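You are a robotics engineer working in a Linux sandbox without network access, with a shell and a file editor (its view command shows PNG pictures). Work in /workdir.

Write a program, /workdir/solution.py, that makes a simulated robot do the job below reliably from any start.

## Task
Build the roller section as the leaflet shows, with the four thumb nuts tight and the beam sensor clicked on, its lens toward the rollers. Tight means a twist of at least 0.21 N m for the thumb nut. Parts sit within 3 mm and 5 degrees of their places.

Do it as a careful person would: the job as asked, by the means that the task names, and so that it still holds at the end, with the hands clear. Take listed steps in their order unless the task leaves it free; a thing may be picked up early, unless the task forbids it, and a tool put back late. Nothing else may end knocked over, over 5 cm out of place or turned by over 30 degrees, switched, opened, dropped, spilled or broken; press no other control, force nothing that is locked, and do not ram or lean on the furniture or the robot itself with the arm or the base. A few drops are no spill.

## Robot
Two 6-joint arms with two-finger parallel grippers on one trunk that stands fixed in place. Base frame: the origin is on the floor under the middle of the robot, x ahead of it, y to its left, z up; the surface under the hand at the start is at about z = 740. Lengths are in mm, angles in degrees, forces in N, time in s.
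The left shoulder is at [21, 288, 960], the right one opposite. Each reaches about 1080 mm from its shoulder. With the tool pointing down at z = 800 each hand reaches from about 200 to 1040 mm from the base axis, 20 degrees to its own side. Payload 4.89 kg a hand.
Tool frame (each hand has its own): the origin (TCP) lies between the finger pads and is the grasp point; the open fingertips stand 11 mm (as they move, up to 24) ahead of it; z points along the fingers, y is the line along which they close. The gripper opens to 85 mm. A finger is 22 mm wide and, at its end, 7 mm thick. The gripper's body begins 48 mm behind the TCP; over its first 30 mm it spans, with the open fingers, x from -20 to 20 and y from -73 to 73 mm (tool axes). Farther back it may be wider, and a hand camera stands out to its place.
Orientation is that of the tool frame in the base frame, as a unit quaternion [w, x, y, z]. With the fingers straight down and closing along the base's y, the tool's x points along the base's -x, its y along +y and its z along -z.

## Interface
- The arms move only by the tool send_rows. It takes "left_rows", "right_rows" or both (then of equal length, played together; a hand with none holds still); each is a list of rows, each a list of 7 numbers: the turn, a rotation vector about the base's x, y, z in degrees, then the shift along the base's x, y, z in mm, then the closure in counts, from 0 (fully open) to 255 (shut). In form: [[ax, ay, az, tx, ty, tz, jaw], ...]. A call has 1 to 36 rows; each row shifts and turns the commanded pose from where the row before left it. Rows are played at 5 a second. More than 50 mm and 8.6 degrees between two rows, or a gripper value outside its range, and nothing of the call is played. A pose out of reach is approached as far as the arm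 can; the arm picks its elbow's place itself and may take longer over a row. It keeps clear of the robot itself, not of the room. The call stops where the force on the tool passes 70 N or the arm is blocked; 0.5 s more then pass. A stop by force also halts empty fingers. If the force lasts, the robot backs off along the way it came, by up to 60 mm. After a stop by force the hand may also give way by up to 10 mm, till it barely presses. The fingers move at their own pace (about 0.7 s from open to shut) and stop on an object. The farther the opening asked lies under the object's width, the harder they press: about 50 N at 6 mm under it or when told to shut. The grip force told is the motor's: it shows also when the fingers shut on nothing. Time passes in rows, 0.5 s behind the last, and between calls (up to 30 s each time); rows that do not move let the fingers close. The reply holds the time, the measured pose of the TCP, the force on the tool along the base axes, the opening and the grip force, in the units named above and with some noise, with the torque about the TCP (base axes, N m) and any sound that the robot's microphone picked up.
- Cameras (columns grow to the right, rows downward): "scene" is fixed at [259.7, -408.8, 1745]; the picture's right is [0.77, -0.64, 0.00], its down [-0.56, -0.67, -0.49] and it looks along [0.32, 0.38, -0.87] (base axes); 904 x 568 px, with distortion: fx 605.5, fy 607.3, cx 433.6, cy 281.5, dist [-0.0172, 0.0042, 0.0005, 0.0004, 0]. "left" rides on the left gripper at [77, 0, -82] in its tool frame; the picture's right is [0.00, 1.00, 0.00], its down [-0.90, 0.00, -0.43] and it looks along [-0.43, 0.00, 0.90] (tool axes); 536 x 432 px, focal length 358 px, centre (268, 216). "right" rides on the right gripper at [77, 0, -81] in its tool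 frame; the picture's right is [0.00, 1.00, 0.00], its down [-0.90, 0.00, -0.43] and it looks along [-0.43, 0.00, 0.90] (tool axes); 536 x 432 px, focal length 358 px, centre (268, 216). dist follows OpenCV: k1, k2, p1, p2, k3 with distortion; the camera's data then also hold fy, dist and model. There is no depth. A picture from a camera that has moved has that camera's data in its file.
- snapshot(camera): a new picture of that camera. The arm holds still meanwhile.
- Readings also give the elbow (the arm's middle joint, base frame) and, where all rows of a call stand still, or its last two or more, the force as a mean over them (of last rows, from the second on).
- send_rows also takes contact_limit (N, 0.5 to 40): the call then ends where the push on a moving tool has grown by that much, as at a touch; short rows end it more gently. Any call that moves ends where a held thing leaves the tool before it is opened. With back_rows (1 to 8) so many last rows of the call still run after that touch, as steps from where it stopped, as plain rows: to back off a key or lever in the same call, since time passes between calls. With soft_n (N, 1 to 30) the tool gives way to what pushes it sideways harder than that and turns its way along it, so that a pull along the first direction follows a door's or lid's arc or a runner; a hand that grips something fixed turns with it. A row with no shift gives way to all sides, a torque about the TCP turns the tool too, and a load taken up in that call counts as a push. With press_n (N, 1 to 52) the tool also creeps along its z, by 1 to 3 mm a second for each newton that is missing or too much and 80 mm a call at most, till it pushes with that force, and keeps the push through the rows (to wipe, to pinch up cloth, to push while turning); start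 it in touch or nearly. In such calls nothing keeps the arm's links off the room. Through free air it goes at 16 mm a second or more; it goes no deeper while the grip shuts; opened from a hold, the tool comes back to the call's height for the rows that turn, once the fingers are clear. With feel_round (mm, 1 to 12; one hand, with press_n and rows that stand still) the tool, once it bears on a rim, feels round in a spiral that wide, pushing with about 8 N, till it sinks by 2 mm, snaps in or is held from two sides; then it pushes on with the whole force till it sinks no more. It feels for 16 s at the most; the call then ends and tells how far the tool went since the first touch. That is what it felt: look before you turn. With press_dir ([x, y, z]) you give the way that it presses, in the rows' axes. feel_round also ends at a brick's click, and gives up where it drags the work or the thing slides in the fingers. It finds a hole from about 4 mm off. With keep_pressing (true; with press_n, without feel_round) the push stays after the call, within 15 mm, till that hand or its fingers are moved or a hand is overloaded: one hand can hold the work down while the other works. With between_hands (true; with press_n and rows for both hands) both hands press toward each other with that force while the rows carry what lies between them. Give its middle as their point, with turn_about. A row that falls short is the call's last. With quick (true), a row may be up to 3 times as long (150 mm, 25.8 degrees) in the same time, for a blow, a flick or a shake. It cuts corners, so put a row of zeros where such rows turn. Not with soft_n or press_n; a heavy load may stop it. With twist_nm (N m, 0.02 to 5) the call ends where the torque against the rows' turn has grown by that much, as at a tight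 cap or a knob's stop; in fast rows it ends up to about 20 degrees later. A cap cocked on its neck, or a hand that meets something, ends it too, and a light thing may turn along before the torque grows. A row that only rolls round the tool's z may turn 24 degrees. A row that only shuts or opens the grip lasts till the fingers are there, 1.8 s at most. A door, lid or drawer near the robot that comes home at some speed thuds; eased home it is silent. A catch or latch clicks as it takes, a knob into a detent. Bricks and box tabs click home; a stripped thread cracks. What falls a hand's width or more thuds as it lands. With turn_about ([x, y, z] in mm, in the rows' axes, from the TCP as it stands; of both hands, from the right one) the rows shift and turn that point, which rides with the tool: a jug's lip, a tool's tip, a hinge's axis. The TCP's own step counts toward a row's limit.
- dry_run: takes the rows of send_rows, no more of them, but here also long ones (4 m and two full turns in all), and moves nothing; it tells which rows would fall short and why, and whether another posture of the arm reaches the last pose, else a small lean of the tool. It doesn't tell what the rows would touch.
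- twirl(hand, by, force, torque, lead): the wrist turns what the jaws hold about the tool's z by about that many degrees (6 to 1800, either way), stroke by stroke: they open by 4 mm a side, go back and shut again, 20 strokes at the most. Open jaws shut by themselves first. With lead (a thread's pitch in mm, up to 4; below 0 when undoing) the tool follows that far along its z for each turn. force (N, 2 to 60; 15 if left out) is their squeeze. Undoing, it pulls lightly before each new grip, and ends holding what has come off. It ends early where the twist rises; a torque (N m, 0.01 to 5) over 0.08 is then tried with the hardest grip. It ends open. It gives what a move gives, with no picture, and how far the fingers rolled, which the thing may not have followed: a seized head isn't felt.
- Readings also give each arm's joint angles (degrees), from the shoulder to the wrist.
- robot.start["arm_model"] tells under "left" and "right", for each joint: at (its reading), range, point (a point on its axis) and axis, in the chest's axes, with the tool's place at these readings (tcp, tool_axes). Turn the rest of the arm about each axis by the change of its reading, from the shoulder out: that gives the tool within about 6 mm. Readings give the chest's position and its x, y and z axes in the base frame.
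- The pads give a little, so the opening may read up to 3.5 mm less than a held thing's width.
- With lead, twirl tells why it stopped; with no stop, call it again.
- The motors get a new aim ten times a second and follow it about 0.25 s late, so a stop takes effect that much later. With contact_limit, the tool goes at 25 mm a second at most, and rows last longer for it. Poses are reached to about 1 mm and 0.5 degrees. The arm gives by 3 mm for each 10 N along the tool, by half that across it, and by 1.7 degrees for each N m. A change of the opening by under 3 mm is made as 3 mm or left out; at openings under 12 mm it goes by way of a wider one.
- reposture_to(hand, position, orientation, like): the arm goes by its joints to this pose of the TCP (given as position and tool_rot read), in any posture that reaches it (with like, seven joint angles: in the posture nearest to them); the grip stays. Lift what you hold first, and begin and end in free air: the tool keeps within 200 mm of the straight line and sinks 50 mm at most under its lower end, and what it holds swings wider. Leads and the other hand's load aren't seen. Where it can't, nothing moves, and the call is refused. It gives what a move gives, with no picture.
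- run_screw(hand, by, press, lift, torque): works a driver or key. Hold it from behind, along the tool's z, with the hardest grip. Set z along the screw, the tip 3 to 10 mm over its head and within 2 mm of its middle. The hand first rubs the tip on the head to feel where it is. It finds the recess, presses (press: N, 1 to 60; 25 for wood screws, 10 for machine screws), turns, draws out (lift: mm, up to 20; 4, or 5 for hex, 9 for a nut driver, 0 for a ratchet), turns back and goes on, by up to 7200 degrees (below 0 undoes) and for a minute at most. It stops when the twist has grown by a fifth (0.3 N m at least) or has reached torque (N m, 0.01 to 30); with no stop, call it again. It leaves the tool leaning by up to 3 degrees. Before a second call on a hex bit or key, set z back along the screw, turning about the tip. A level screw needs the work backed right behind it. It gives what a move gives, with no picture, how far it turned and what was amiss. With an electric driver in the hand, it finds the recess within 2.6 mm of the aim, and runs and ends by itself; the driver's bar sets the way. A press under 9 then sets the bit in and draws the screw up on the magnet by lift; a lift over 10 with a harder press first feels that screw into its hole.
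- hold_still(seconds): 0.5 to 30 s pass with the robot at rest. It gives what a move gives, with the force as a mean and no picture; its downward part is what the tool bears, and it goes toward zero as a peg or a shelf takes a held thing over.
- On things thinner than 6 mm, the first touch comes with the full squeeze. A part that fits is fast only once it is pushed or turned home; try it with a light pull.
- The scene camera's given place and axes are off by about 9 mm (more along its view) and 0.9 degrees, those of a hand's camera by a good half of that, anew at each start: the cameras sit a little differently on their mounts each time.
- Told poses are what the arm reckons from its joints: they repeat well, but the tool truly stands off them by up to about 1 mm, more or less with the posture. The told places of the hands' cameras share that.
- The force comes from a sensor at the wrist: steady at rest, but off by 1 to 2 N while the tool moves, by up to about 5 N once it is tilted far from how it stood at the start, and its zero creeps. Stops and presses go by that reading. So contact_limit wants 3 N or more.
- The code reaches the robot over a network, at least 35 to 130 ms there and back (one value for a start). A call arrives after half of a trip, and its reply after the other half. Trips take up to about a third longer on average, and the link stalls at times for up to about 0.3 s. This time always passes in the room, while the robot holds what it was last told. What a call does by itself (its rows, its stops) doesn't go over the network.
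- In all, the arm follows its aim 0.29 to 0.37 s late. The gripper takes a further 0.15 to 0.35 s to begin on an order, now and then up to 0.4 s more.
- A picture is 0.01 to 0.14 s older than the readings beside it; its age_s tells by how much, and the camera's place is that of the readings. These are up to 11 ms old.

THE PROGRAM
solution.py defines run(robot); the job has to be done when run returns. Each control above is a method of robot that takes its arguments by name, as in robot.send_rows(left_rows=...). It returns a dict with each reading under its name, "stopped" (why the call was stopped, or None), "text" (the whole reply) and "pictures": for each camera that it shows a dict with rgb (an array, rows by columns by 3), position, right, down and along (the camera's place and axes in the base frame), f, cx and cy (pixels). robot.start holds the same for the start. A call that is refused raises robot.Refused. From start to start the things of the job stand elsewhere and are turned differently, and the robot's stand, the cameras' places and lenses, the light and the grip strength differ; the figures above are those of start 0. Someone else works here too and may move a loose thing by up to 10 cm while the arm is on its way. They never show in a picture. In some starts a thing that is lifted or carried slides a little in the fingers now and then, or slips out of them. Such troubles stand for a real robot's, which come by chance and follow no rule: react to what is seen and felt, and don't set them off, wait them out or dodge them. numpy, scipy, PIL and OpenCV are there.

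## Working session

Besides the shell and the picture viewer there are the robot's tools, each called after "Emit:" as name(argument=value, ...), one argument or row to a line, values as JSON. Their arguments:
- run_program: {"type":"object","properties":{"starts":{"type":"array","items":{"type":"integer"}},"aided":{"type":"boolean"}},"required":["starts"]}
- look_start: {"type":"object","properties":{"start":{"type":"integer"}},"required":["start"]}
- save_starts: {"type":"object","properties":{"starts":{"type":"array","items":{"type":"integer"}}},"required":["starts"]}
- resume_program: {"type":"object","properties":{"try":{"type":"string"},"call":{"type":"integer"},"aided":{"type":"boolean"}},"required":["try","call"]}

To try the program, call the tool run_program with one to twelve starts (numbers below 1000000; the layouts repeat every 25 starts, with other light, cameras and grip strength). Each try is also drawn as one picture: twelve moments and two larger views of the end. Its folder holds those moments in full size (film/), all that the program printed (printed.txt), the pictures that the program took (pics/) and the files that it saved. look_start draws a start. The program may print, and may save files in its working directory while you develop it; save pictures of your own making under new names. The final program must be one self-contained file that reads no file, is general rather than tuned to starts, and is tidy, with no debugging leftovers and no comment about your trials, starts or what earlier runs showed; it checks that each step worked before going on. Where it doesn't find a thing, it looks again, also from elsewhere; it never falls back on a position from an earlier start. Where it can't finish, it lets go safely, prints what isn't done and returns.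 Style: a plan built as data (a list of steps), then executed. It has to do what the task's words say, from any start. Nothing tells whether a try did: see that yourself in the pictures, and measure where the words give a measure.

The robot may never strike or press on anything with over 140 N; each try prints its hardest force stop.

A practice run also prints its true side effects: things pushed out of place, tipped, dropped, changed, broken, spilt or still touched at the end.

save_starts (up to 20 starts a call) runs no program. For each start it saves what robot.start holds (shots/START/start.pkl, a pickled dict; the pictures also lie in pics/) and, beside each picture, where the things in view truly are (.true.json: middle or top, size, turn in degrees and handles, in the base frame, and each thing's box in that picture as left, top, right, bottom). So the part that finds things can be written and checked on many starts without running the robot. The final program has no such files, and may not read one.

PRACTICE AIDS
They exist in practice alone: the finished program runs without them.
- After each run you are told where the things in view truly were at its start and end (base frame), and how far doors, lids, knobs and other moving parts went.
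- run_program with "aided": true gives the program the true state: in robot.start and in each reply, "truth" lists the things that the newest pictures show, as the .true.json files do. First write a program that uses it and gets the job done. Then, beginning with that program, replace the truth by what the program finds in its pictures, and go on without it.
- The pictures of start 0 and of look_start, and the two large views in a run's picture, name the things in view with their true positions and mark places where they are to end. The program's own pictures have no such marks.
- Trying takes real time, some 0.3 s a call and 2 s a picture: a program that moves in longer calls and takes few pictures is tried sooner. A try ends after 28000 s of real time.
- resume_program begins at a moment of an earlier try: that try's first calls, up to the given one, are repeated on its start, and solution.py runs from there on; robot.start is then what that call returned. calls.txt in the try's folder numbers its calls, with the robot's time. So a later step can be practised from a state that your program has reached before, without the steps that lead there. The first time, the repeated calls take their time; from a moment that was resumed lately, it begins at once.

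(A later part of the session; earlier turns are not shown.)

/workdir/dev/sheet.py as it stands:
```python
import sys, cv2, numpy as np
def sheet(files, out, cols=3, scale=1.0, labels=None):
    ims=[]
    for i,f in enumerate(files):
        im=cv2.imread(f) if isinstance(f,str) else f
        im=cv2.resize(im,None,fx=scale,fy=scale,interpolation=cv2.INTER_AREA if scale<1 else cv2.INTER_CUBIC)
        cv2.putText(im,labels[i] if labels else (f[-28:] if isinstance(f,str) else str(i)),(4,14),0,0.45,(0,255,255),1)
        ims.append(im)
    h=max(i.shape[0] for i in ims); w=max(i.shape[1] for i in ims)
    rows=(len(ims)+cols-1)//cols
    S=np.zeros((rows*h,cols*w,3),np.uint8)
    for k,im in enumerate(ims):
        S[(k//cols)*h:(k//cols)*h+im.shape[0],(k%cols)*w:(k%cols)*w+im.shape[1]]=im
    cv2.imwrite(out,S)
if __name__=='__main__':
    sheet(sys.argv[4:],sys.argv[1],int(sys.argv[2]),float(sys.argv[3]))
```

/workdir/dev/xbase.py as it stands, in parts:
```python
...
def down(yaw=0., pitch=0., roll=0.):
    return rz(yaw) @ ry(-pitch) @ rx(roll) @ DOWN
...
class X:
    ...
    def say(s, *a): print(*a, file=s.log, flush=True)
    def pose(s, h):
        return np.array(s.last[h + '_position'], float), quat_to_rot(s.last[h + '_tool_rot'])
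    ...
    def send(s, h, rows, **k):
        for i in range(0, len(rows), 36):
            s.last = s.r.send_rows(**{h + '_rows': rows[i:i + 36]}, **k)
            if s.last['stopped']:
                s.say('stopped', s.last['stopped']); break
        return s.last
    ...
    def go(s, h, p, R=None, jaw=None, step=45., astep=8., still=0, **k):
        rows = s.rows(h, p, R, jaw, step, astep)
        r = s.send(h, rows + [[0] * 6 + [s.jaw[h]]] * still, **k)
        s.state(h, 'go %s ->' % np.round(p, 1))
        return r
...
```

Emit:
run_program(
  starts=[0],
  aided=true,
)

```text
start 0: the program ran to its end; ended at 96 s after 66 calls; force stops 0; side effects: none; picture: runs/006_start0/film.png
truly, at the start (base frame, mm): roller frame middle [794.0, 9.0, 787.0], turned -87.0 degrees; lane roller middle [789.0, 322.0, 764.0], turned -95.0 degrees; lane roller middle [845.0, 317.0, 764.0], turned -95.0 degrees; lane roller middle [945.0, 363.0, 755.0], turned 53.0 degrees; lane roller middle [557.0, 217.0, 752.0], turned 92.0 degrees; lane roller middle [772.0, -299.0, 764.0], turned -89.0 degrees; brake roller middle [892.0, -289.0, 757.0], turned 3.0 degrees; lane roller middle [745.0, -436.0, 752.0], turned 5.0 degrees; lane roller middle [716.0, -300.0, 764.0], turned -89.0 degrees; keeper bar middle [648.0, 180.0, 744.0], turned -84.0 degrees; guide rail middle [510.0, 299.0, 754.0], turned -90.0 degrees; keeper bar middle [629.0, -179.0, 744.0], turned 96.0 degrees; guide rail middle [574.0, -138.0, 754.0], turned -92.0 degrees; end stop middle [967.0, -123.0, 768.0], turned -11.0 degrees; thumb nut middle [570.0, 439.0, 748.0], turned -86.0 degrees; thumb nut middle [531.0, -243.0, 748.0], turned 178.0 degrees
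truly, at the end (base frame, mm): roller frame middle [803.0, 8.0, 787.0], turned -90.0 degrees; lane roller middle [789.0, 322.0, 764.0], turned -95.0 degrees; lane roller middle [845.0, 317.0, 764.0], turned -95.0 degrees; lane roller middle [945.0, 363.0, 755.0], turned 53.0 degrees; lane roller middle [557.0, 217.0, 752.0], turned 91.0 degrees; lane roller middle [772.0, -299.0, 764.0], turned -89.0 degrees; brake roller middle [892.0, -289.0, 757.0], turned 3.0 degrees; lane roller middle [745.0, -436.0, 752.0], turned 5.0 degrees; lane roller middle [716.0, -300.0, 764.0], turned -89.0 degrees; keeper bar middle [718.0, 8.0, 790.0], turned -90.0 degrees; guide rail middle [718.0, 8.0, 808.0], turned -90.0 degrees; keeper bar middle [629.0, -179.0, 744.0], turned 96.0 degrees; guide rail middle [574.0, -138.0, 754.0], turned -92.0 degrees; end stop middle [967.0, -123.0, 768.0], turned -11.0 degrees; thumb nut middle [756.0, 513.0, 748.0], turned 22.0 degrees; thumb nut middle [531.0, -243.0, 748.0], turned 178.0 degrees
```

```bash
cd /workdir; grep -v '^snap' runs/006_start0/log.txt | cut -c1-420 | sed 's/the commanded pose now lies.*got//' | grep -v '^left\|^right\|^chest'; python3 - <<'E'
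import cv2,sys,pickle
sys.path.insert(0,'dev')
from sheet import sheet
P=pickle.load(open('runs/006_start0/pics.pkl','rb'))
print(len(P))
f=lambda i:P[i]['rgb'][:,:,::-1].copy()
I=[1,2,3,5,6,11,12,15,19,21,22,23,24,28,30]
I=[i for i in I if i<len(P) and P[i]['name']!='scene']
sheet([f(i) for i in I],'view/a.png',4,0.85,[str(s) for s in I])
E
```

```text
go [ 500 -480 1100] -> right [499.9, -479.4, 1100.1] t 1.6 F [0.1, -0.2, 0.7] T [0.04, 0.02, 0.0] w 85.3 0.0 []
go [642.5 228.  884.7] -> left [641.7, 228.7, 884.9] t 4.6 F [0.2, -0.1, 0.3] T [0.01, 0.03, 0.0] w 27.7 0.1 []
go [642.5 228.  779.7] -> left [643.5, 228.2, 779.4] t 6.0 F [0.0, -0.2, 0.3] T [0.03, 0.0, 0.0] w 27.7 0.0 []
go [642.5 228.  764.7] -> left [641.9, 228.1, 765.1] t 7.6 F [0.0, 0.0, 0.4] T [-0.01, -0.02, 0.01] w 27.7 0.0 []
grip 255 left [641.8, 228.1, 764.9] t 9.3 F [0.0, -0.3, 0.3] T [-0.01, 0.01, -0.03] w 15.8 49.5 []
go [642.5 228.  894.7] -> left [642.3, 227.9, 894.6] t 12.1 F [-0.2, 0.0, -1.4] T [0.04, -0.03, 0.0] w 15.8 50.2 []
go [707.5  53.5 886.7] -> left [707.2, 53.4, 885.8] t 14.6 F [0.0, 0.5, -0.8] T [-0.01, 0.0, 0.0] w 15.8 49.2 []
go [707.5  53.5 864.7] -> left [707.6, 53.7, 864.9] t 16.4 F [0.1, 0.1, -0.7] T [0.03, 0.01, 0.01] w 15.8 49.9 []
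stopped stopped in row 10 (left hand): the force on the tool changed by as much as was asked; 
go [707.5  53.5 808.7] -> left [708.4, 53.4, 839.8] t 19.1 F [0.2, -0.3, 1.3] T [0.02, 0.04, 0.01] w 15.8 50.3 ["stopped in row 10 (left hand): the force on the tool changed by as much as was asked; "]
grip 177 left [708.4, 53.4, 839.8] t 20.6 F [0.0, -0.1, 0.6] T [0.01, -0.01, 0.0] w 25.9 0.0 []
go [708.4  53.4 939.8] -> left [708.0, 53.7, 940.3] t 22.3 F [0.3, 0.2, -0.6] T [-0.03, 0.03, 0.01] w 25.9 0.2 []
go [510.4 349.3 898. ] -> left [510.3, 349.4, 897.5] t 24.8 F [0.2, 0.0, 0.0] T [-0.01, 0.01, 0.0] w 29.2 0.2 []
go [510.4 349.3 793. ] -> left [510.3, 350.1, 793.5] t 26.2 F [0.3, -0.1, 0.4] T [0.02, 0.01, 0.02] w 29.2 0.1 []
go [510.4 349.3 778. ] -> left [510.6, 349.4, 777.1] t 27.8 F [0.2, 0.0, 1.0] T [0.0, 0.01, 0.01] w 29.2 0.1 []
grip 255 left [510.5, 349.5, 777.1] t 29.6 F [-0.4, 0.1, 0.5] T [-0.04, -0.04, -0.01] w 15.8 50.2 []
go [510.4 349.3 908. ] -> left [510.0, 348.9, 908.7] t 32.3 F [0.3, 0.3, -1.5] T [-0.02, 0.05, 0.0] w 15.8 49.9 []
go [707.4  55.5 900. ] -> left [708.5, 55.4, 899.3] t 35.4 F [-0.1, 0.3, -0.4] T [-0.01, -0.01, 0.0] w 15.8 49.8 []
go [707.4  55.5 878. ] -> left [706.9, 55.3, 878.2] t 37.2 F [0.0, -0.2, -0.3] T [0.06, 0.0, 0.01] w 15.8 49.3 []
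stopped stopped in row 6 (left hand): the force on the tool changed by as much as was asked; 
go [707.4  55.5 830. ] -> left [707.4, 55.2, 866.6] t 39.1 F [0.0, -0.1, -0.6] T [0.03, -0.01, 0.02] w 15.8 49.8 ["stopped in row 6 (left hand): the force on the tool changed by as much as was asked; "]
grip 177 left [707.4, 55.2, 866.9] t 40.7 F [-0.2, -0.1, 0.1] T [0.01, -0.03, 0.02] w 25.9 0.1 []
go [707.4  55.2 966.9] -> left [707.2, 55.4, 967.1] t 42.4 F [-0.2, -0.1, -0.6] T [0.01, -0.05, -0.01] w 25.9 0.0 []
go [569.8 439.9 887. ] -> left [569.2, 439.8, 887.5] t 46.3 F [0.1, -0.5, -0.2] T [0.08, 0.02, 0.0] w 40.0 0.1 []
go [569.8 439.9 767. ] -> left [569.6, 439.8, 767.2] t 48.7 F [-0.5, -0.2, 0.4] T [0.03, -0.08, 0.0] w 40.0 0.0 []
grip 255 left [569.5, 439.7, 767.2] t 50.2 F [0.1, 0.2, 0.2] T [-0.03, 0.0, 0.0] w 25.9 49.5 []
go [569.8 439.9 897. ] -> left [569.6, 439.6, 897.4] t 52.2 F [-0.3, -0.1, -0.8] T [-0.01, -0.04, -0.02] w 25.9 49.8 []
go [703.7 131.4 884. ] -> left [698.5, 131.5, 883.4] t 55.1 F [-19.5, 6.5, 3.7] T [0.12, 0.5, 0.1] w 25.9 50.0 []
go [703.7 131.4 867. ] -> left [705.7, 130.2, 867.2] t 56.6 F [-12.2, 3.3, 3.8] T [0.09, 0.24, -0.01] w 25.9 50.0 []
stopped stopped in row 6 (left hand): the force on the tool changed by as much as was asked; 
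go [703.7 131.4 847. ] -> left [705.1, 129.6, 863.0] t 58.6 F [-1.5, -0.5, 0.2] T [0.0, 0.01, 0.0] w 25.9 50.0 ["stopped in row 6 (left hand): the force on the tool changed by as much as was asked; "]
twirl left [706.1, 138.7, 858.8] t 82.3 F [0.3, -0.1, 0.3] T [0.02, 0.06, 0.02] w 0.0 39.9 ['fingers rolled: 160.0', 'strokes: 2', 'stopped: the grip shut on nothing']
time_s: 82.3
fingers rolled: 160.0
strokes: 2
stopped: the grip shut on nothing
['stopped', 'text', 'time_s', 'left_position', 'left_tool_rot', 'left_contact_force', 'left_mean force', 'left_ft_torque', 'left_grip_width', 'left_grip_force', 'left_joint angles', 'left_elbow', 'right_position', 'right_tool_rot', 'right_contact_force', 'right_mean force', 'right_ft_torque', 'right_grip_width', 'right_grip_force', 'right_joint angles', 'right_elbow', 'chest position', 'chest axes', 'fingers rolled',
twirl left [706.1, 138.7, 858.8] t 84.8 F [0.3, -0.3, 0.1] T [0.04, 0.04, 0.01] w 0.0 39.9 ['fingers rolled: 0.0', 'strokes: 0', 'stopped: the jaws are shut, and hold nothing']
twirl left [706.1, 138.7, 858.8] t 87.2 F [0.2, -0.3, 0.3] T [0.04, 0.03, 0.0] w 0.0 40.8 ['fingers rolled: 0.0', 'strokes: 0', 'stopped: the jaws are shut, and hold nothing']
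twirl left [706.1, 138.7, 858.8] t 89.6 F [0.4, -0.3, 0.1] T [0.04, 0.06, 0.01] w 0.0 40.3 ['fingers rolled: 0.0', 'strokes: 0', 'stopped: the jaws are shut, and hold nothing']
twirl left [706.1, 138.7, 858.8] t 92.0 F [0.4, -0.5, -0.1] T [0.06, 0.05, 0.02] w 0.0 40.4 ['fingers rolled: 0.0', 'strokes: 0', 'stopped: the jaws are shut, and hold nothing']
go [706.1 138.7 958.8] -> left [706.0, 138.5, 958.7] t 93.7 F [0.0, 0.0, -0.3] T [-0.04, -0.02, 0.0] w 0.0 39.8 []
go [665.9 131.4 880.2] -> left [665.7, 131.6, 880.0] t 96.0 F [0.4, 1.1, 1.4] T [-0.15, 0.09, -0.09] w 0.0 40.3 []
31
```

View /workdir/view/a.png

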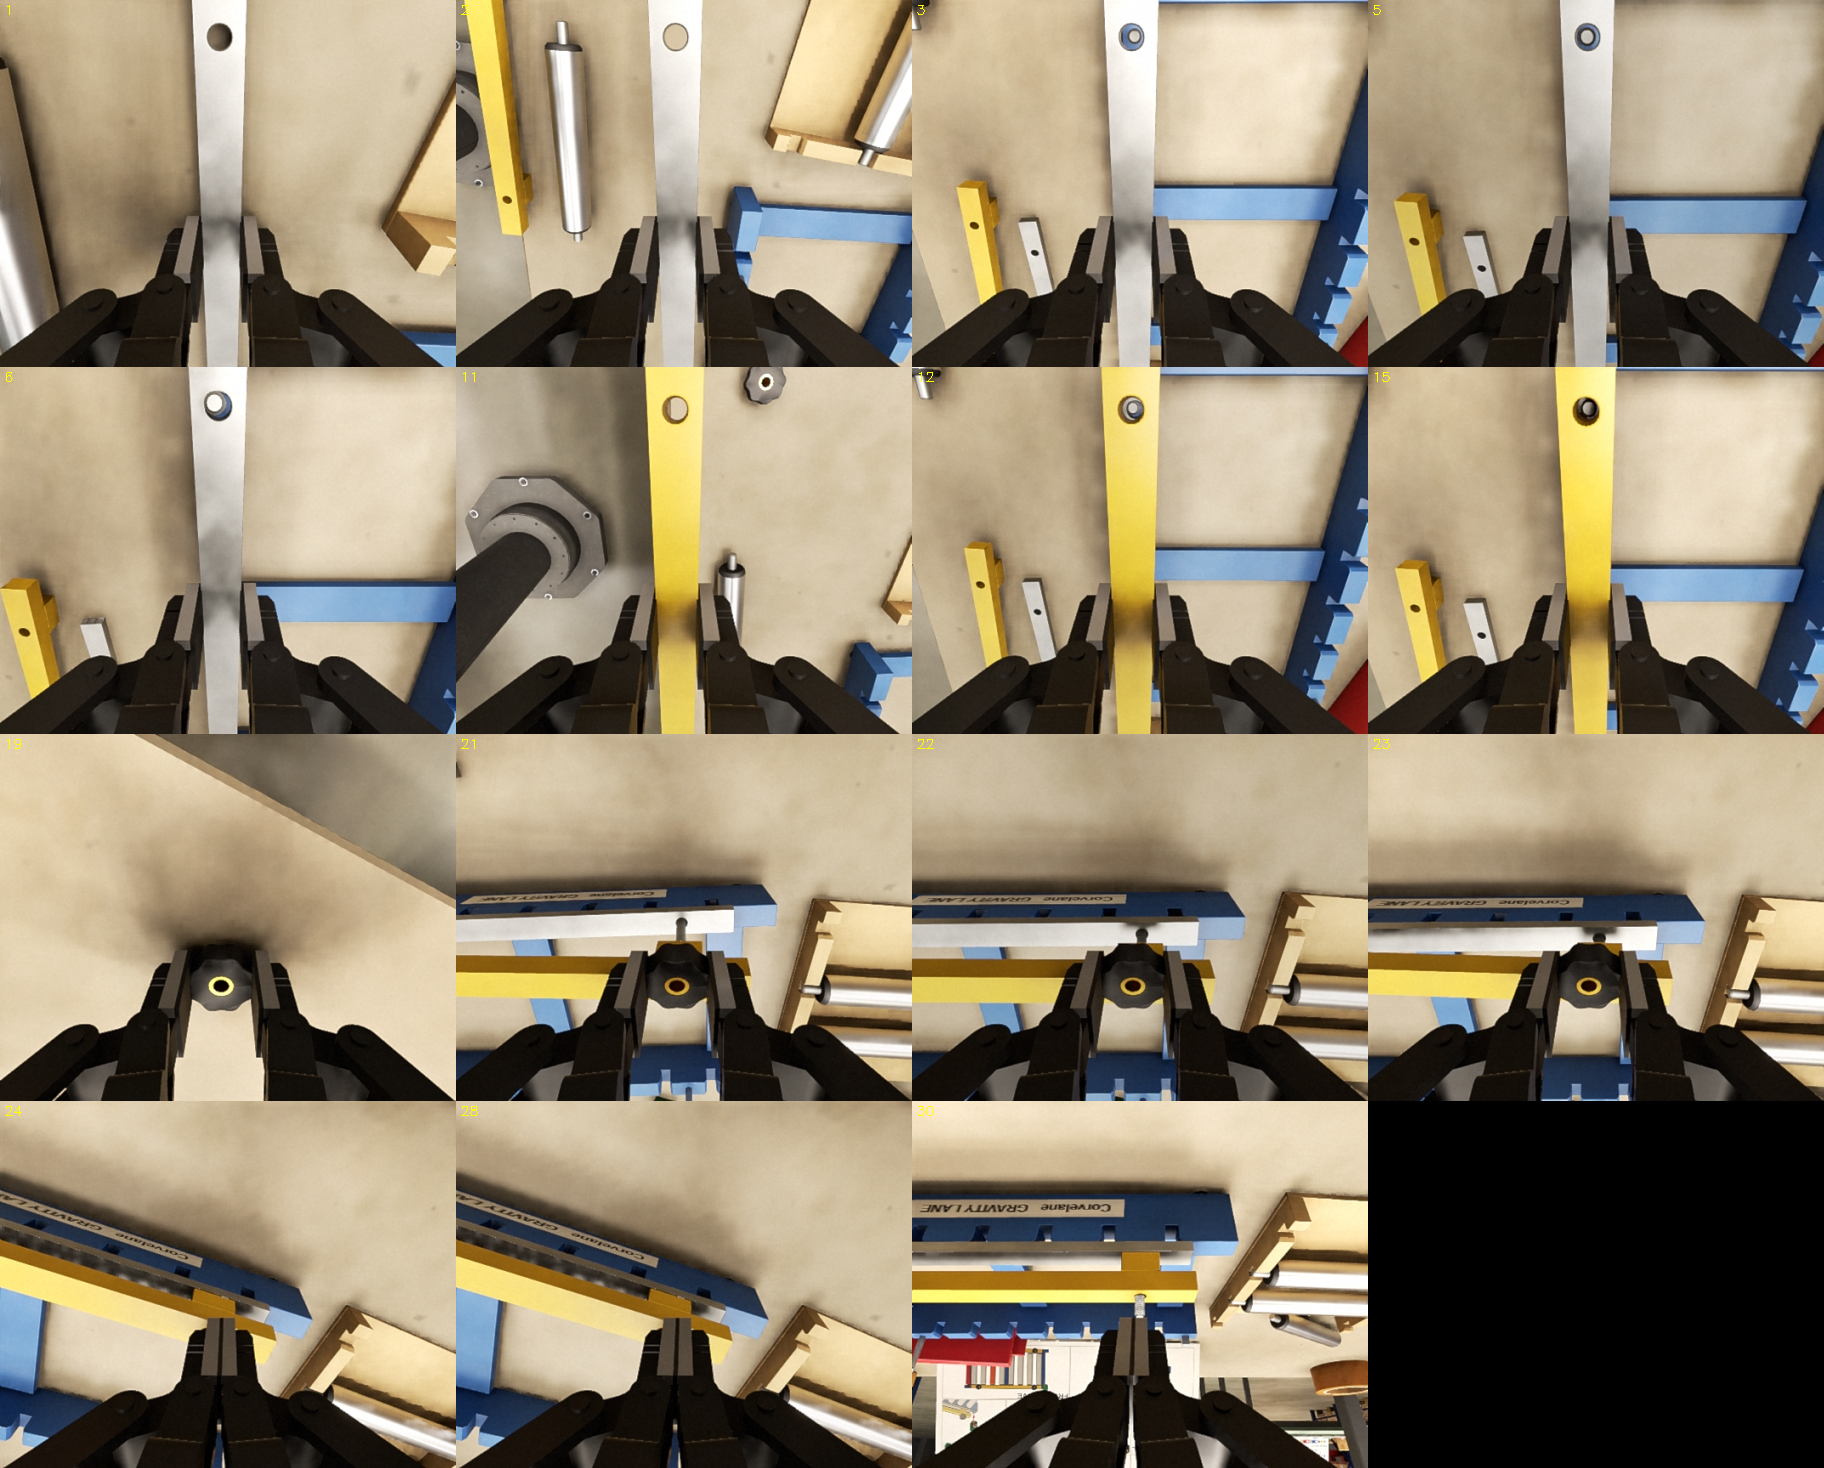

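```bash
cd /workdir; cat > dev/x5.py <<'E'

def run(robot):
    x = X(robot)
    L = 'left'
    x.go('right', [500, -480, 1100], down())
    cp,cR=x.pose(L)
    def mv(d,rv=(0,0,0),n=1,still=0,tag='',**k):
        nonlocal cp,cR
        d=np.array(d,float); rv=np.array(rv,float)
        x.send(L,[[*map(float,rv/n),*map(float,d/n),0]]*n+[[0]*7]*still,**k)
        cp=cp+d; cR=Rot.from_rotvec(rv,degrees=True).as_matrix()@cR
        p,R=x.pose(L); x.say(tag,d,rv,n,'err',p-cp,Rot.from_matrix(R@cR.T).as_rotvec(degrees=True),x.last['time_s'])
    mv([170,-80,-120],[0,0,-87],12)
    for i in range(3): mv([0,0,0])
    for i in range(4): mv([.3,0,0])
    for i in range(3): mv([-.3,0,0])
    for i in range(3): mv([0,1,0])
    for i in range(3): mv([0,0,0],[0,0,.2])
    for i in range(6): mv([0,0,-4])
    mv([0,0,30],n=10); mv([0,0,-30],n=10); mv([0,0,30],n=10,still=4); mv([0,0,-30],n=10,contact_limit=8)
    for i in range(3): mv([50,30,20],n=2); mv([-50,-30,-20],n=2)
    x.say(robot.dry_run(left_rows=[[0,0,0,300,-100,0,0]]))
    x.say(robot.hold_still(seconds=1)['text'])
E
cat dev/xbase.py dev/x5.py > solution.py
```

```text
(no output)
```

Emit:
run_program(
  starts=[0],
)

```text
start 0: the program ran to its end; ended at 48 s after 36 calls; force stops 0; side effects: none; picture: runs/007_start0/film.png
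truly, at the start (base frame, mm): roller frame middle [794.0, 9.0, 787.0], turned -87.0 degrees; lane roller middle [789.0, 322.0, 764.0], turned -95.0 degrees; lane roller middle [845.0, 317.0, 764.0], turned -95.0 degrees; lane roller middle [945.0, 363.0, 755.0], turned 53.0 degrees; lane roller middle [557.0, 217.0, 752.0], turned 92.0 degrees; lane roller middle [772.0, -299.0, 764.0], turned -89.0 degrees; brake roller middle [892.0, -289.0, 757.0], turned 3.0 degrees; lane roller middle [745.0, -436.0, 752.0], turned 5.0 degrees; lane roller middle [716.0, -300.0, 764.0], turned -89.0 degrees; keeper bar middle [648.0, 180.0, 744.0], turned -84.0 degrees; guide rail middle [510.0, 299.0, 754.0], turned -90.0 degrees; keeper bar middle [629.0, -179.0, 744.0], turned 96.0 degrees; guide rail middle [574.0, -138.0, 754.0], turned -92.0 degrees; end stop middle [967.0, -123.0, 768.0], turned -11.0 degrees; thumb nut middle [570.0, 439.0, 748.0], turned -86.0 degrees; thumb nut middle [531.0, -243.0, 748.0], turned 178.0 degrees
truly, at the end (base frame, mm): roller frame middle [794.0, 9.0, 787.0], turned -87.0 degrees; lane roller middle [789.0, 322.0, 764.0], turned -95.0 degrees; lane roller middle [845.0, 317.0, 764.0], turned -95.0 degrees; lane roller middle [945.0, 363.0, 755.0], turned 53.0 degrees; lane roller middle [557.0, 217.0, 752.0], turned 92.0 degrees; lane roller middle [772.0, -299.0, 764.0], turned -89.0 degrees; brake roller middle [892.0, -289.0, 757.0], turned 3.0 degrees; lane roller middle [745.0, -436.0, 752.0], turned 5.0 degrees; lane roller middle [716.0, -300.0, 764.0], turned -89.0 degrees; keeper bar middle [648.0, 180.0, 744.0], turned -84.0 degrees; guide rail middle [510.0, 299.0, 754.0], turned -90.0 degrees; keeper bar middle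 [629.0, -179.0, 744.0], turned 96.0 degrees; guide rail middle [574.0, -138.0, 754.0], turned -92.0 degrees; end stop middle [967.0, -123.0, 768.0], turned -11.0 degrees; thumb nut middle [570.0, 439.0, 748.0], turned -86.0 degrees; thumb nut middle [756.0, 513.0, 748.0], turned 22.0 degrees
```

```bash
cd /workdir; cat $(ls -d runs/* | tail -1)/log.txt | cut -c1-600 | grep -v '^right\|^chest'
```

```text
go [ 500 -480 1100] -> right [499.8, -479.7, 1100.2] t 1.6 F [0.1, 0.0, 0.5] T [0.01, 0.02, 0.0] w 85.3 0.0 []
 [ 170.  -80. -120.] [  0.   0. -87.] 12 err [ 0.6 -0.  -0.6] [-0.01  0.32  0.32] 4.8
 [0. 0. 0.] [0. 0. 0.] 1 err [ 0.6  0.3 -0.5] [-0.17  0.16  0.4 ] 5.8
 [0. 0. 0.] [0. 0. 0.] 1 err [ 0.6  0.3 -0.5] [-0.17  0.16  0.4 ] 6.8
 [0. 0. 0.] [0. 0. 0.] 1 err [ 0.6  0.3 -0.5] [-0.17  0.16  0.4 ] 7.8
 [0.3 0.  0. ] [0. 0. 0.] 1 err [ 0.3  0.3 -0.5] [-0.17  0.16  0.4 ] 8.8
 [0.3 0.  0. ] [0. 0. 0.] 1 err [ 0.   0.3 -0.5] [-0.17  0.16  0.4 ] 9.8
 [0.3 0.  0. ] [0. 0. 0.] 1 err [ 0.7 -0.6 -0.4] [-0.09  0.24 -0.08] 10.8
 [0.3 0.  0. ] [0. 0. 0.] 1 err [ 0.4 -0.6 -0.4] [-0.09  0.24 -0.08] 11.8
 [-0.3  0.   0. ] [0. 0. 0.] 1 err [ 0.7 -0.5 -0.4] [-0.09  0.24 -0.08] 12.8
 [-0.3  0.   0. ] [0. 0. 0.] 1 err [ 1.  -0.6 -0.4] [-0.09  0.24 -0.08] 13.8
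 [-0.3  0.   0. ] [0. 0. 0.] 1 err [ 0.5  0.2 -0.5] [-0.09  0.24 -0.08] 14.8
 [0. 1. 0.] [0. 0. 0.] 1 err [ 0.5 -0.8 -0.4] [-0.09  0.24 -0.08] 15.8
 [0. 1. 0.] [0. 0. 0.] 1 err [ 0.1 -0.4 -0.7] [-0.09  0.24 -0.08] 16.8
 [0. 1. 0.] [0. 0. 0.] 1 err [ 0.  -0.1 -0.3] [-0.09  0.24 -0.08] 17.8
 [0. 0. 0.] [0.  0.  0.2] 1 err [ 0.  -0.1 -0.3] [-0.17  0.16  0.2 ] 18.8
 [0. 0. 0.] [0.  0.  0.2] 1 err [ 0.  -0.1 -0.3] [-0.17  0.16  0.  ] 19.8
 [0. 0. 0.] [0.  0.  0.2] 1 err [ 0.  -0.1 -0.3] [-0.17  0.16 -0.2 ] 20.8
 [ 0.  0. -4.] [0. 0. 0.] 1 err [-0.2 -0.1  0.1] [-0.17  0.16 -0.2 ] 21.8
 [ 0.  0. -4.] [0. 0. 0.] 1 err [ 0.1 -0.1 -0.1] [-0.17  0.16 -0.2 ] 22.8
 [ 0.  0. -4.] [0. 0. 0.] 1 err [ 0.  -0.2 -0.2] [-0.17  0.16 -0.2 ] 23.9
 [ 0.  0. -4.] [0. 0. 0.] 1 err [ 0.1 -0.1 -0.4] [-0.17  0.16 -0.2 ] 24.9
 [ 0.  0. -4.] [0. 0. 0.] 1 err [ 0.  -0.  -0.4] [-0.17  0.16 -0.2 ] 25.9
 [ 0.  0. -4.] [0. 0. 0.] 1 err [ 0.1 -0.1  0. ] [-0.17  0.16 -0.2 ] 26.9
 [ 0.  0. 30.] [0. 0. 0.] 10 err [-0.2 -0.2 -0.1] [-0.17  0.16 -0.2 ] 29.7
 [  0.   0. -30.] [0. 0. 0.] 10 err [0.3 0.1 0. ] [-0.17  0.16 -0.2 ] 32.5
 [ 0.  0. 30.] [0. 0. 0.] 10 err [ 0.2 -0.1 -0.5] [-0.17  0.16 -0.2 ] 36.2
 [  0.   0. -30.] [0. 0. 0.] 10 err [ 0.1 -0.3 -0.3] [-0.17  0.16 -0.2 ] 39.0
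 [50. 30. 20.] [0. 0. 0.] 2 err [-0.3 -0.3 -0.1] [-0.17  0.32 -0.2 ] 40.2
 [-50. -30. -20.] [0. 0. 0.] 2 err [ 0.  -0.2  0.3] [-0.08  0.08 -0.2 ] 41.4
 [50. 30. 20.] [0. 0. 0.] 2 err [ 0.   0.  -0.1] [-0.17  0.32 -0.2 ] 42.6
 [-50. -30. -20.] [0. 0. 0.] 2 err [ 0.6 -0.5 -0.3] [-0.08  0.08 -0.2 ] 43.8
 [50. 30. 20.] [0. 0. 0.] 2 err [ 0.4  0.  -0.3] [-0.17  0.32 -0.2 ] 45.2
 [-50. -30. -20.] [0. 0. 0.] 2 err [ 0.6 -0.4  0. ] [-0.08  0.08 -0.2 ] 46.4
{'stopped': None, 'text': 'left hand would fall short: row 1 (row 1: joint 3 at its end (1 is at the shoulder); short by 155.0 mm and 0.0 degrees; no clear posture reaches the last pose from here)', 'left hand would fall short': 'row 1 (row 1: joint 3 at its end (1 is at the shoulder); short by 155.0 mm and 0.0 degrees; no clear posture reaches the last pose from here)', 'pictures': {}}
time_s: 48.1
left_position: [713.6, 62.6, 911.4]
left_tool_rot: [0.0, 0.686, 0.728, -0.002]
left_contact_force: [0.0, 0.5, 0.4]
left_mean force: [0.15, 0.21, 0.19]
left_ft_torque: [-0.05, 0.01, -0.01]
left_grip_width: 85.3
left_grip_force: 0.0
left_joint angles: [18.3, 38.8, 0.0, 71.8, 110.5, 89.9, -68.4]
left_elbow: [310.9, 330.1, 1290.9]
```

```bash
cd /workdir; python3 - <<'E'
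s=open('dev/x5.py').read()
a=s.index("    for i in range(3): mv([0,0,0])")
s=s[:a]+'''    for i in range(16): mv([0,0,0],[0,0,.1])
    for i in range(12): mv([0,0,0],[0,0,-.1])
    for i in range(12): mv([0,0,0],[0,.1,0])
    for i in range(14): mv([0,.25,0])
    for i in range(8): mv([0,-.25,0])
    for i in range(10): mv([.25,0,0])
'''
s=s.replace("x.say(tag,d,rv,n,'err',p-cp,Rot.from_matrix(R@cR.T).as_rotvec(degrees=True),x.last['time_s'])","x.say(d+rv,p,Rot.from_matrix(R@down(-87).T).as_rotvec(degrees=True),x.last['left_joint angles'])")
open('dev/x6.py','w').write(s)
E
cat dev/xbase.py dev/x6.py > solution.py
```

```text
(no output)
```

Emit:
run_program(
  starts=[0],
  aided=true,
)

```text
start 0: the program ran to its end; ended at 77 s after 74 calls; force stops 0; side effects: none; picture: runs/008_start0/film.png
truly, at the start (base frame, mm): roller frame middle [794.0, 9.0, 787.0], turned -87.0 degrees; lane roller middle [789.0, 322.0, 764.0], turned -95.0 degrees; lane roller middle [845.0, 317.0, 764.0], turned -95.0 degrees; lane roller middle [945.0, 363.0, 755.0], turned 53.0 degrees; lane roller middle [557.0, 217.0, 752.0], turned 92.0 degrees; lane roller middle [772.0, -299.0, 764.0], turned -89.0 degrees; brake roller middle [892.0, -289.0, 757.0], turned 3.0 degrees; lane roller middle [745.0, -436.0, 752.0], turned 5.0 degrees; lane roller middle [716.0, -300.0, 764.0], turned -89.0 degrees; keeper bar middle [648.0, 180.0, 744.0], turned -84.0 degrees; guide rail middle [510.0, 299.0, 754.0], turned -90.0 degrees; keeper bar middle [629.0, -179.0, 744.0], turned 96.0 degrees; guide rail middle [574.0, -138.0, 754.0], turned -92.0 degrees; end stop middle [967.0, -123.0, 768.0], turned -11.0 degrees; thumb nut middle [570.0, 439.0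, 748.0], turned -86.0 degrees; thumb nut middle [531.0, -243.0, 748.0], turned 178.0 degrees
truly, at the end (base frame, mm): roller frame middle [794.0, 9.0, 787.0], turned -87.0 degrees; lane roller middle [789.0, 322.0, 764.0], turned -95.0 degrees; lane roller middle [845.0, 317.0, 764.0], turned -95.0 degrees; lane roller middle [945.0, 363.0, 755.0], turned 53.0 degrees; lane roller middle [557.0, 217.0, 752.0], turned 92.0 degrees; lane roller middle [772.0, -299.0, 764.0], turned -89.0 degrees; brake roller middle [892.0, -289.0, 757.0], turned 3.0 degrees; lane roller middle [745.0, -436.0, 752.0], turned 5.0 degrees; lane roller middle [716.0, -300.0, 764.0], turned -89.0 degrees; keeper bar middle [648.0, 180.0, 744.0], turned -84.0 degrees; guide rail middle [510.0, 299.0, 754.0], turned -90.0 degrees; keeper bar middle [629.0, -179.0, 744.0], turned 96.0 degrees; guide rail middle [574.0, -138.0, 754.0], turned -92.0 degrees; end stop middle [967.0, -123.0, 768.0], turned -11.0 degrees; thumb nut middle [570.0, 439.0, 748.0], turned -86.0 degrees; thumb nut middle [756.0, 513.0, 748.0], turned 22.0 degrees
```

```bash
cd /workdir; cat $(ls -d runs/* | tail -1)/log.txt | tr -d '[],' | tr -s ' ' | uniq -c | cut -c5-
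```

```text
  1 go 500 -480 1100 -> right 499.8 -479.7 1100.2 t 1.6 F 0.1 0.0 0.5 T 0.01 0.02 0.0 w 85.3 0.0 
  1  170. -80. -207. 713.7 59.4 934.9 -0.01 0.32 0.32 18.5 38.0 0.0 69.5 107.3 89.9 -68.2
  2 0. 0. 0.1 713.7 59.7 935. -0.17 0.16 0.4 18.5 37.9 0.0 69.7 107.4 89.9 -68.1
  4 0. 0. 0.1 713.7 59.7 935. -0.17 0.16 0.4 18.5 37.9 0.0 69.6 107.4 89.9 -68.1
  5 0. 0. 0.1 713.6 59.6 935. -0.09 0.24 0.89 18.5 37.9 0.0 69.7 107.4 89.9 -67.6
  5 0. 0. 0.1 713.6 59.6 935. -0.09 0.24 1.46 18.5 37.9 0.0 69.7 107.4 89.9 -67.1
  6  0. 0. -0.1 713.6 59.6 935. -0.09 0.24 1.46 18.5 37.9 0.0 69.7 107.4 89.9 -67.1
  5  0. 0. -0.1 713.6 59.6 935. -0.09 0.24 0.89 18.5 37.9 0.0 69.7 107.4 89.9 -67.6
  1  0. 0. -0.1 713.6 59.6 935. -0.17 0.16 0.4 18.5 37.9 0.0 69.7 107.4 89.9 -68.1
  1 0. 0.1 0. 713.6 59.6 934.9 -0.17 0.16 0.4 18.5 37.9 0.0 69.7 107.4 89.9 -68.1
  1 0. 0.1 0. 713.6 59.6 935. -0.17 0.16 0.4 18.5 37.9 0.0 69.7 107.4 89.9 -68.1
  1 0. 0.1 0. 713.6 59.6 934.9 -0.17 0.16 0.4 18.5 37.9 0.0 69.7 107.4 89.9 -68.1
  2 0. 0.1 0. 713.6 59.6 935. -0.17 0.16 0.4 18.5 37.9 0.0 69.7 107.4 89.9 -68.1
  1 0. 0.1 0. 713.7 59.6 935.1 0.15 0.49 0.4 18.5 38.1 0.0 69.1 106.7 90.0 -68.1
  1 0. 0.1 0. 713.7 59.5 934.9 0.31 0.49 0.4 18.6 38.2 0.0 69.1 106.6 90.1 -68.1
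  1 0. 0.1 0. 713.8 59.6 935. -0.1 0.89 0.4 18.4 38.2 0.0 68.9 106.4 89.6 -68.2
  1 0. 0.1 0. 713.7 59.6 934.9 -0.1 0.89 0.4 18.4 38.2 0.0 68.9 106.4 89.6 -68.2
  3 0. 0.1 0. 713.7 59.6 935. -0.1 0.89 0.4 18.4 38.2 0.0 68.9 106.4 89.6 -68.2
  4 0. 0.25 0. 713.7 59.6 935. -0.1 0.89 0.4 18.4 38.2 0.0 68.9 106.4 89.6 -68.2
  1 0. 0.25 0. 713.1 60.2 934.8 -0.1 0.89 0.4 18.4 38.1 0.0 69.2 106.5 89.6 -68.3
  1 0. 0.25 0. 713.2 60.1 934.9 -0.1 0.89 0.4 18.4 38.1 0.0 69.2 106.5 89.6 -68.3
  1 0. 0.25 0. 713.6 60.8 934.9 -0.1 0.89 0.4 18.3 38.1 0.0 69.1 106.4 89.6 -68.3
  5 0. 0.25 0. 713.6 60.8 934.8 -0.1 0.89 0.4 18.3 38.1 0.0 69.1 106.4 89.6 -68.3
  1 0. 0.25 0. 713.4 61.8 935.7 -0.1 0.89 0.4 18.2 38.0 0.0 69.2 106.4 89.6 -68.4
  1 0. 0.25 0. 713.3 61.7 935.7 -0.1 0.89 0.4 18.2 38.0 0.0 69.2 106.4 89.6 -68.4
  5  0. -0.25 0. 713.3 61.7 935.7 -0.1 0.89 0.4 18.2 38.0 0.0 69.2 106.4 89.6 -68.4
  1  0. -0.25 0. 713.5 60.2 935.6 -0.1 0.89 0.4 18.4 38.1 0.0 69.0 106.3 89.6 -68.3
  2  0. -0.25 0. 713.5 60.3 935.5 -0.1 0.89 0.4 18.3 38.1 0.0 69.0 106.3 89.6 -68.3
  4 0.25 0. 0. 713.5 60.3 935.5 -0.1 0.89 0.4 18.3 38.1 0.0 69.0 106.3 89.6 -68.3
  1 0.25 0. 0. 715. 60.5 935.7 -0.1 0.89 0.4 18.3 38.3 0.0 68.7 106.2 89.6 -68.3
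  5 0.25 0. 0. 714.9 60.5 935.7 -0.1 0.89 0.4 18.3 38.3 0.0 68.7 106.2 89.6 -68.3
```

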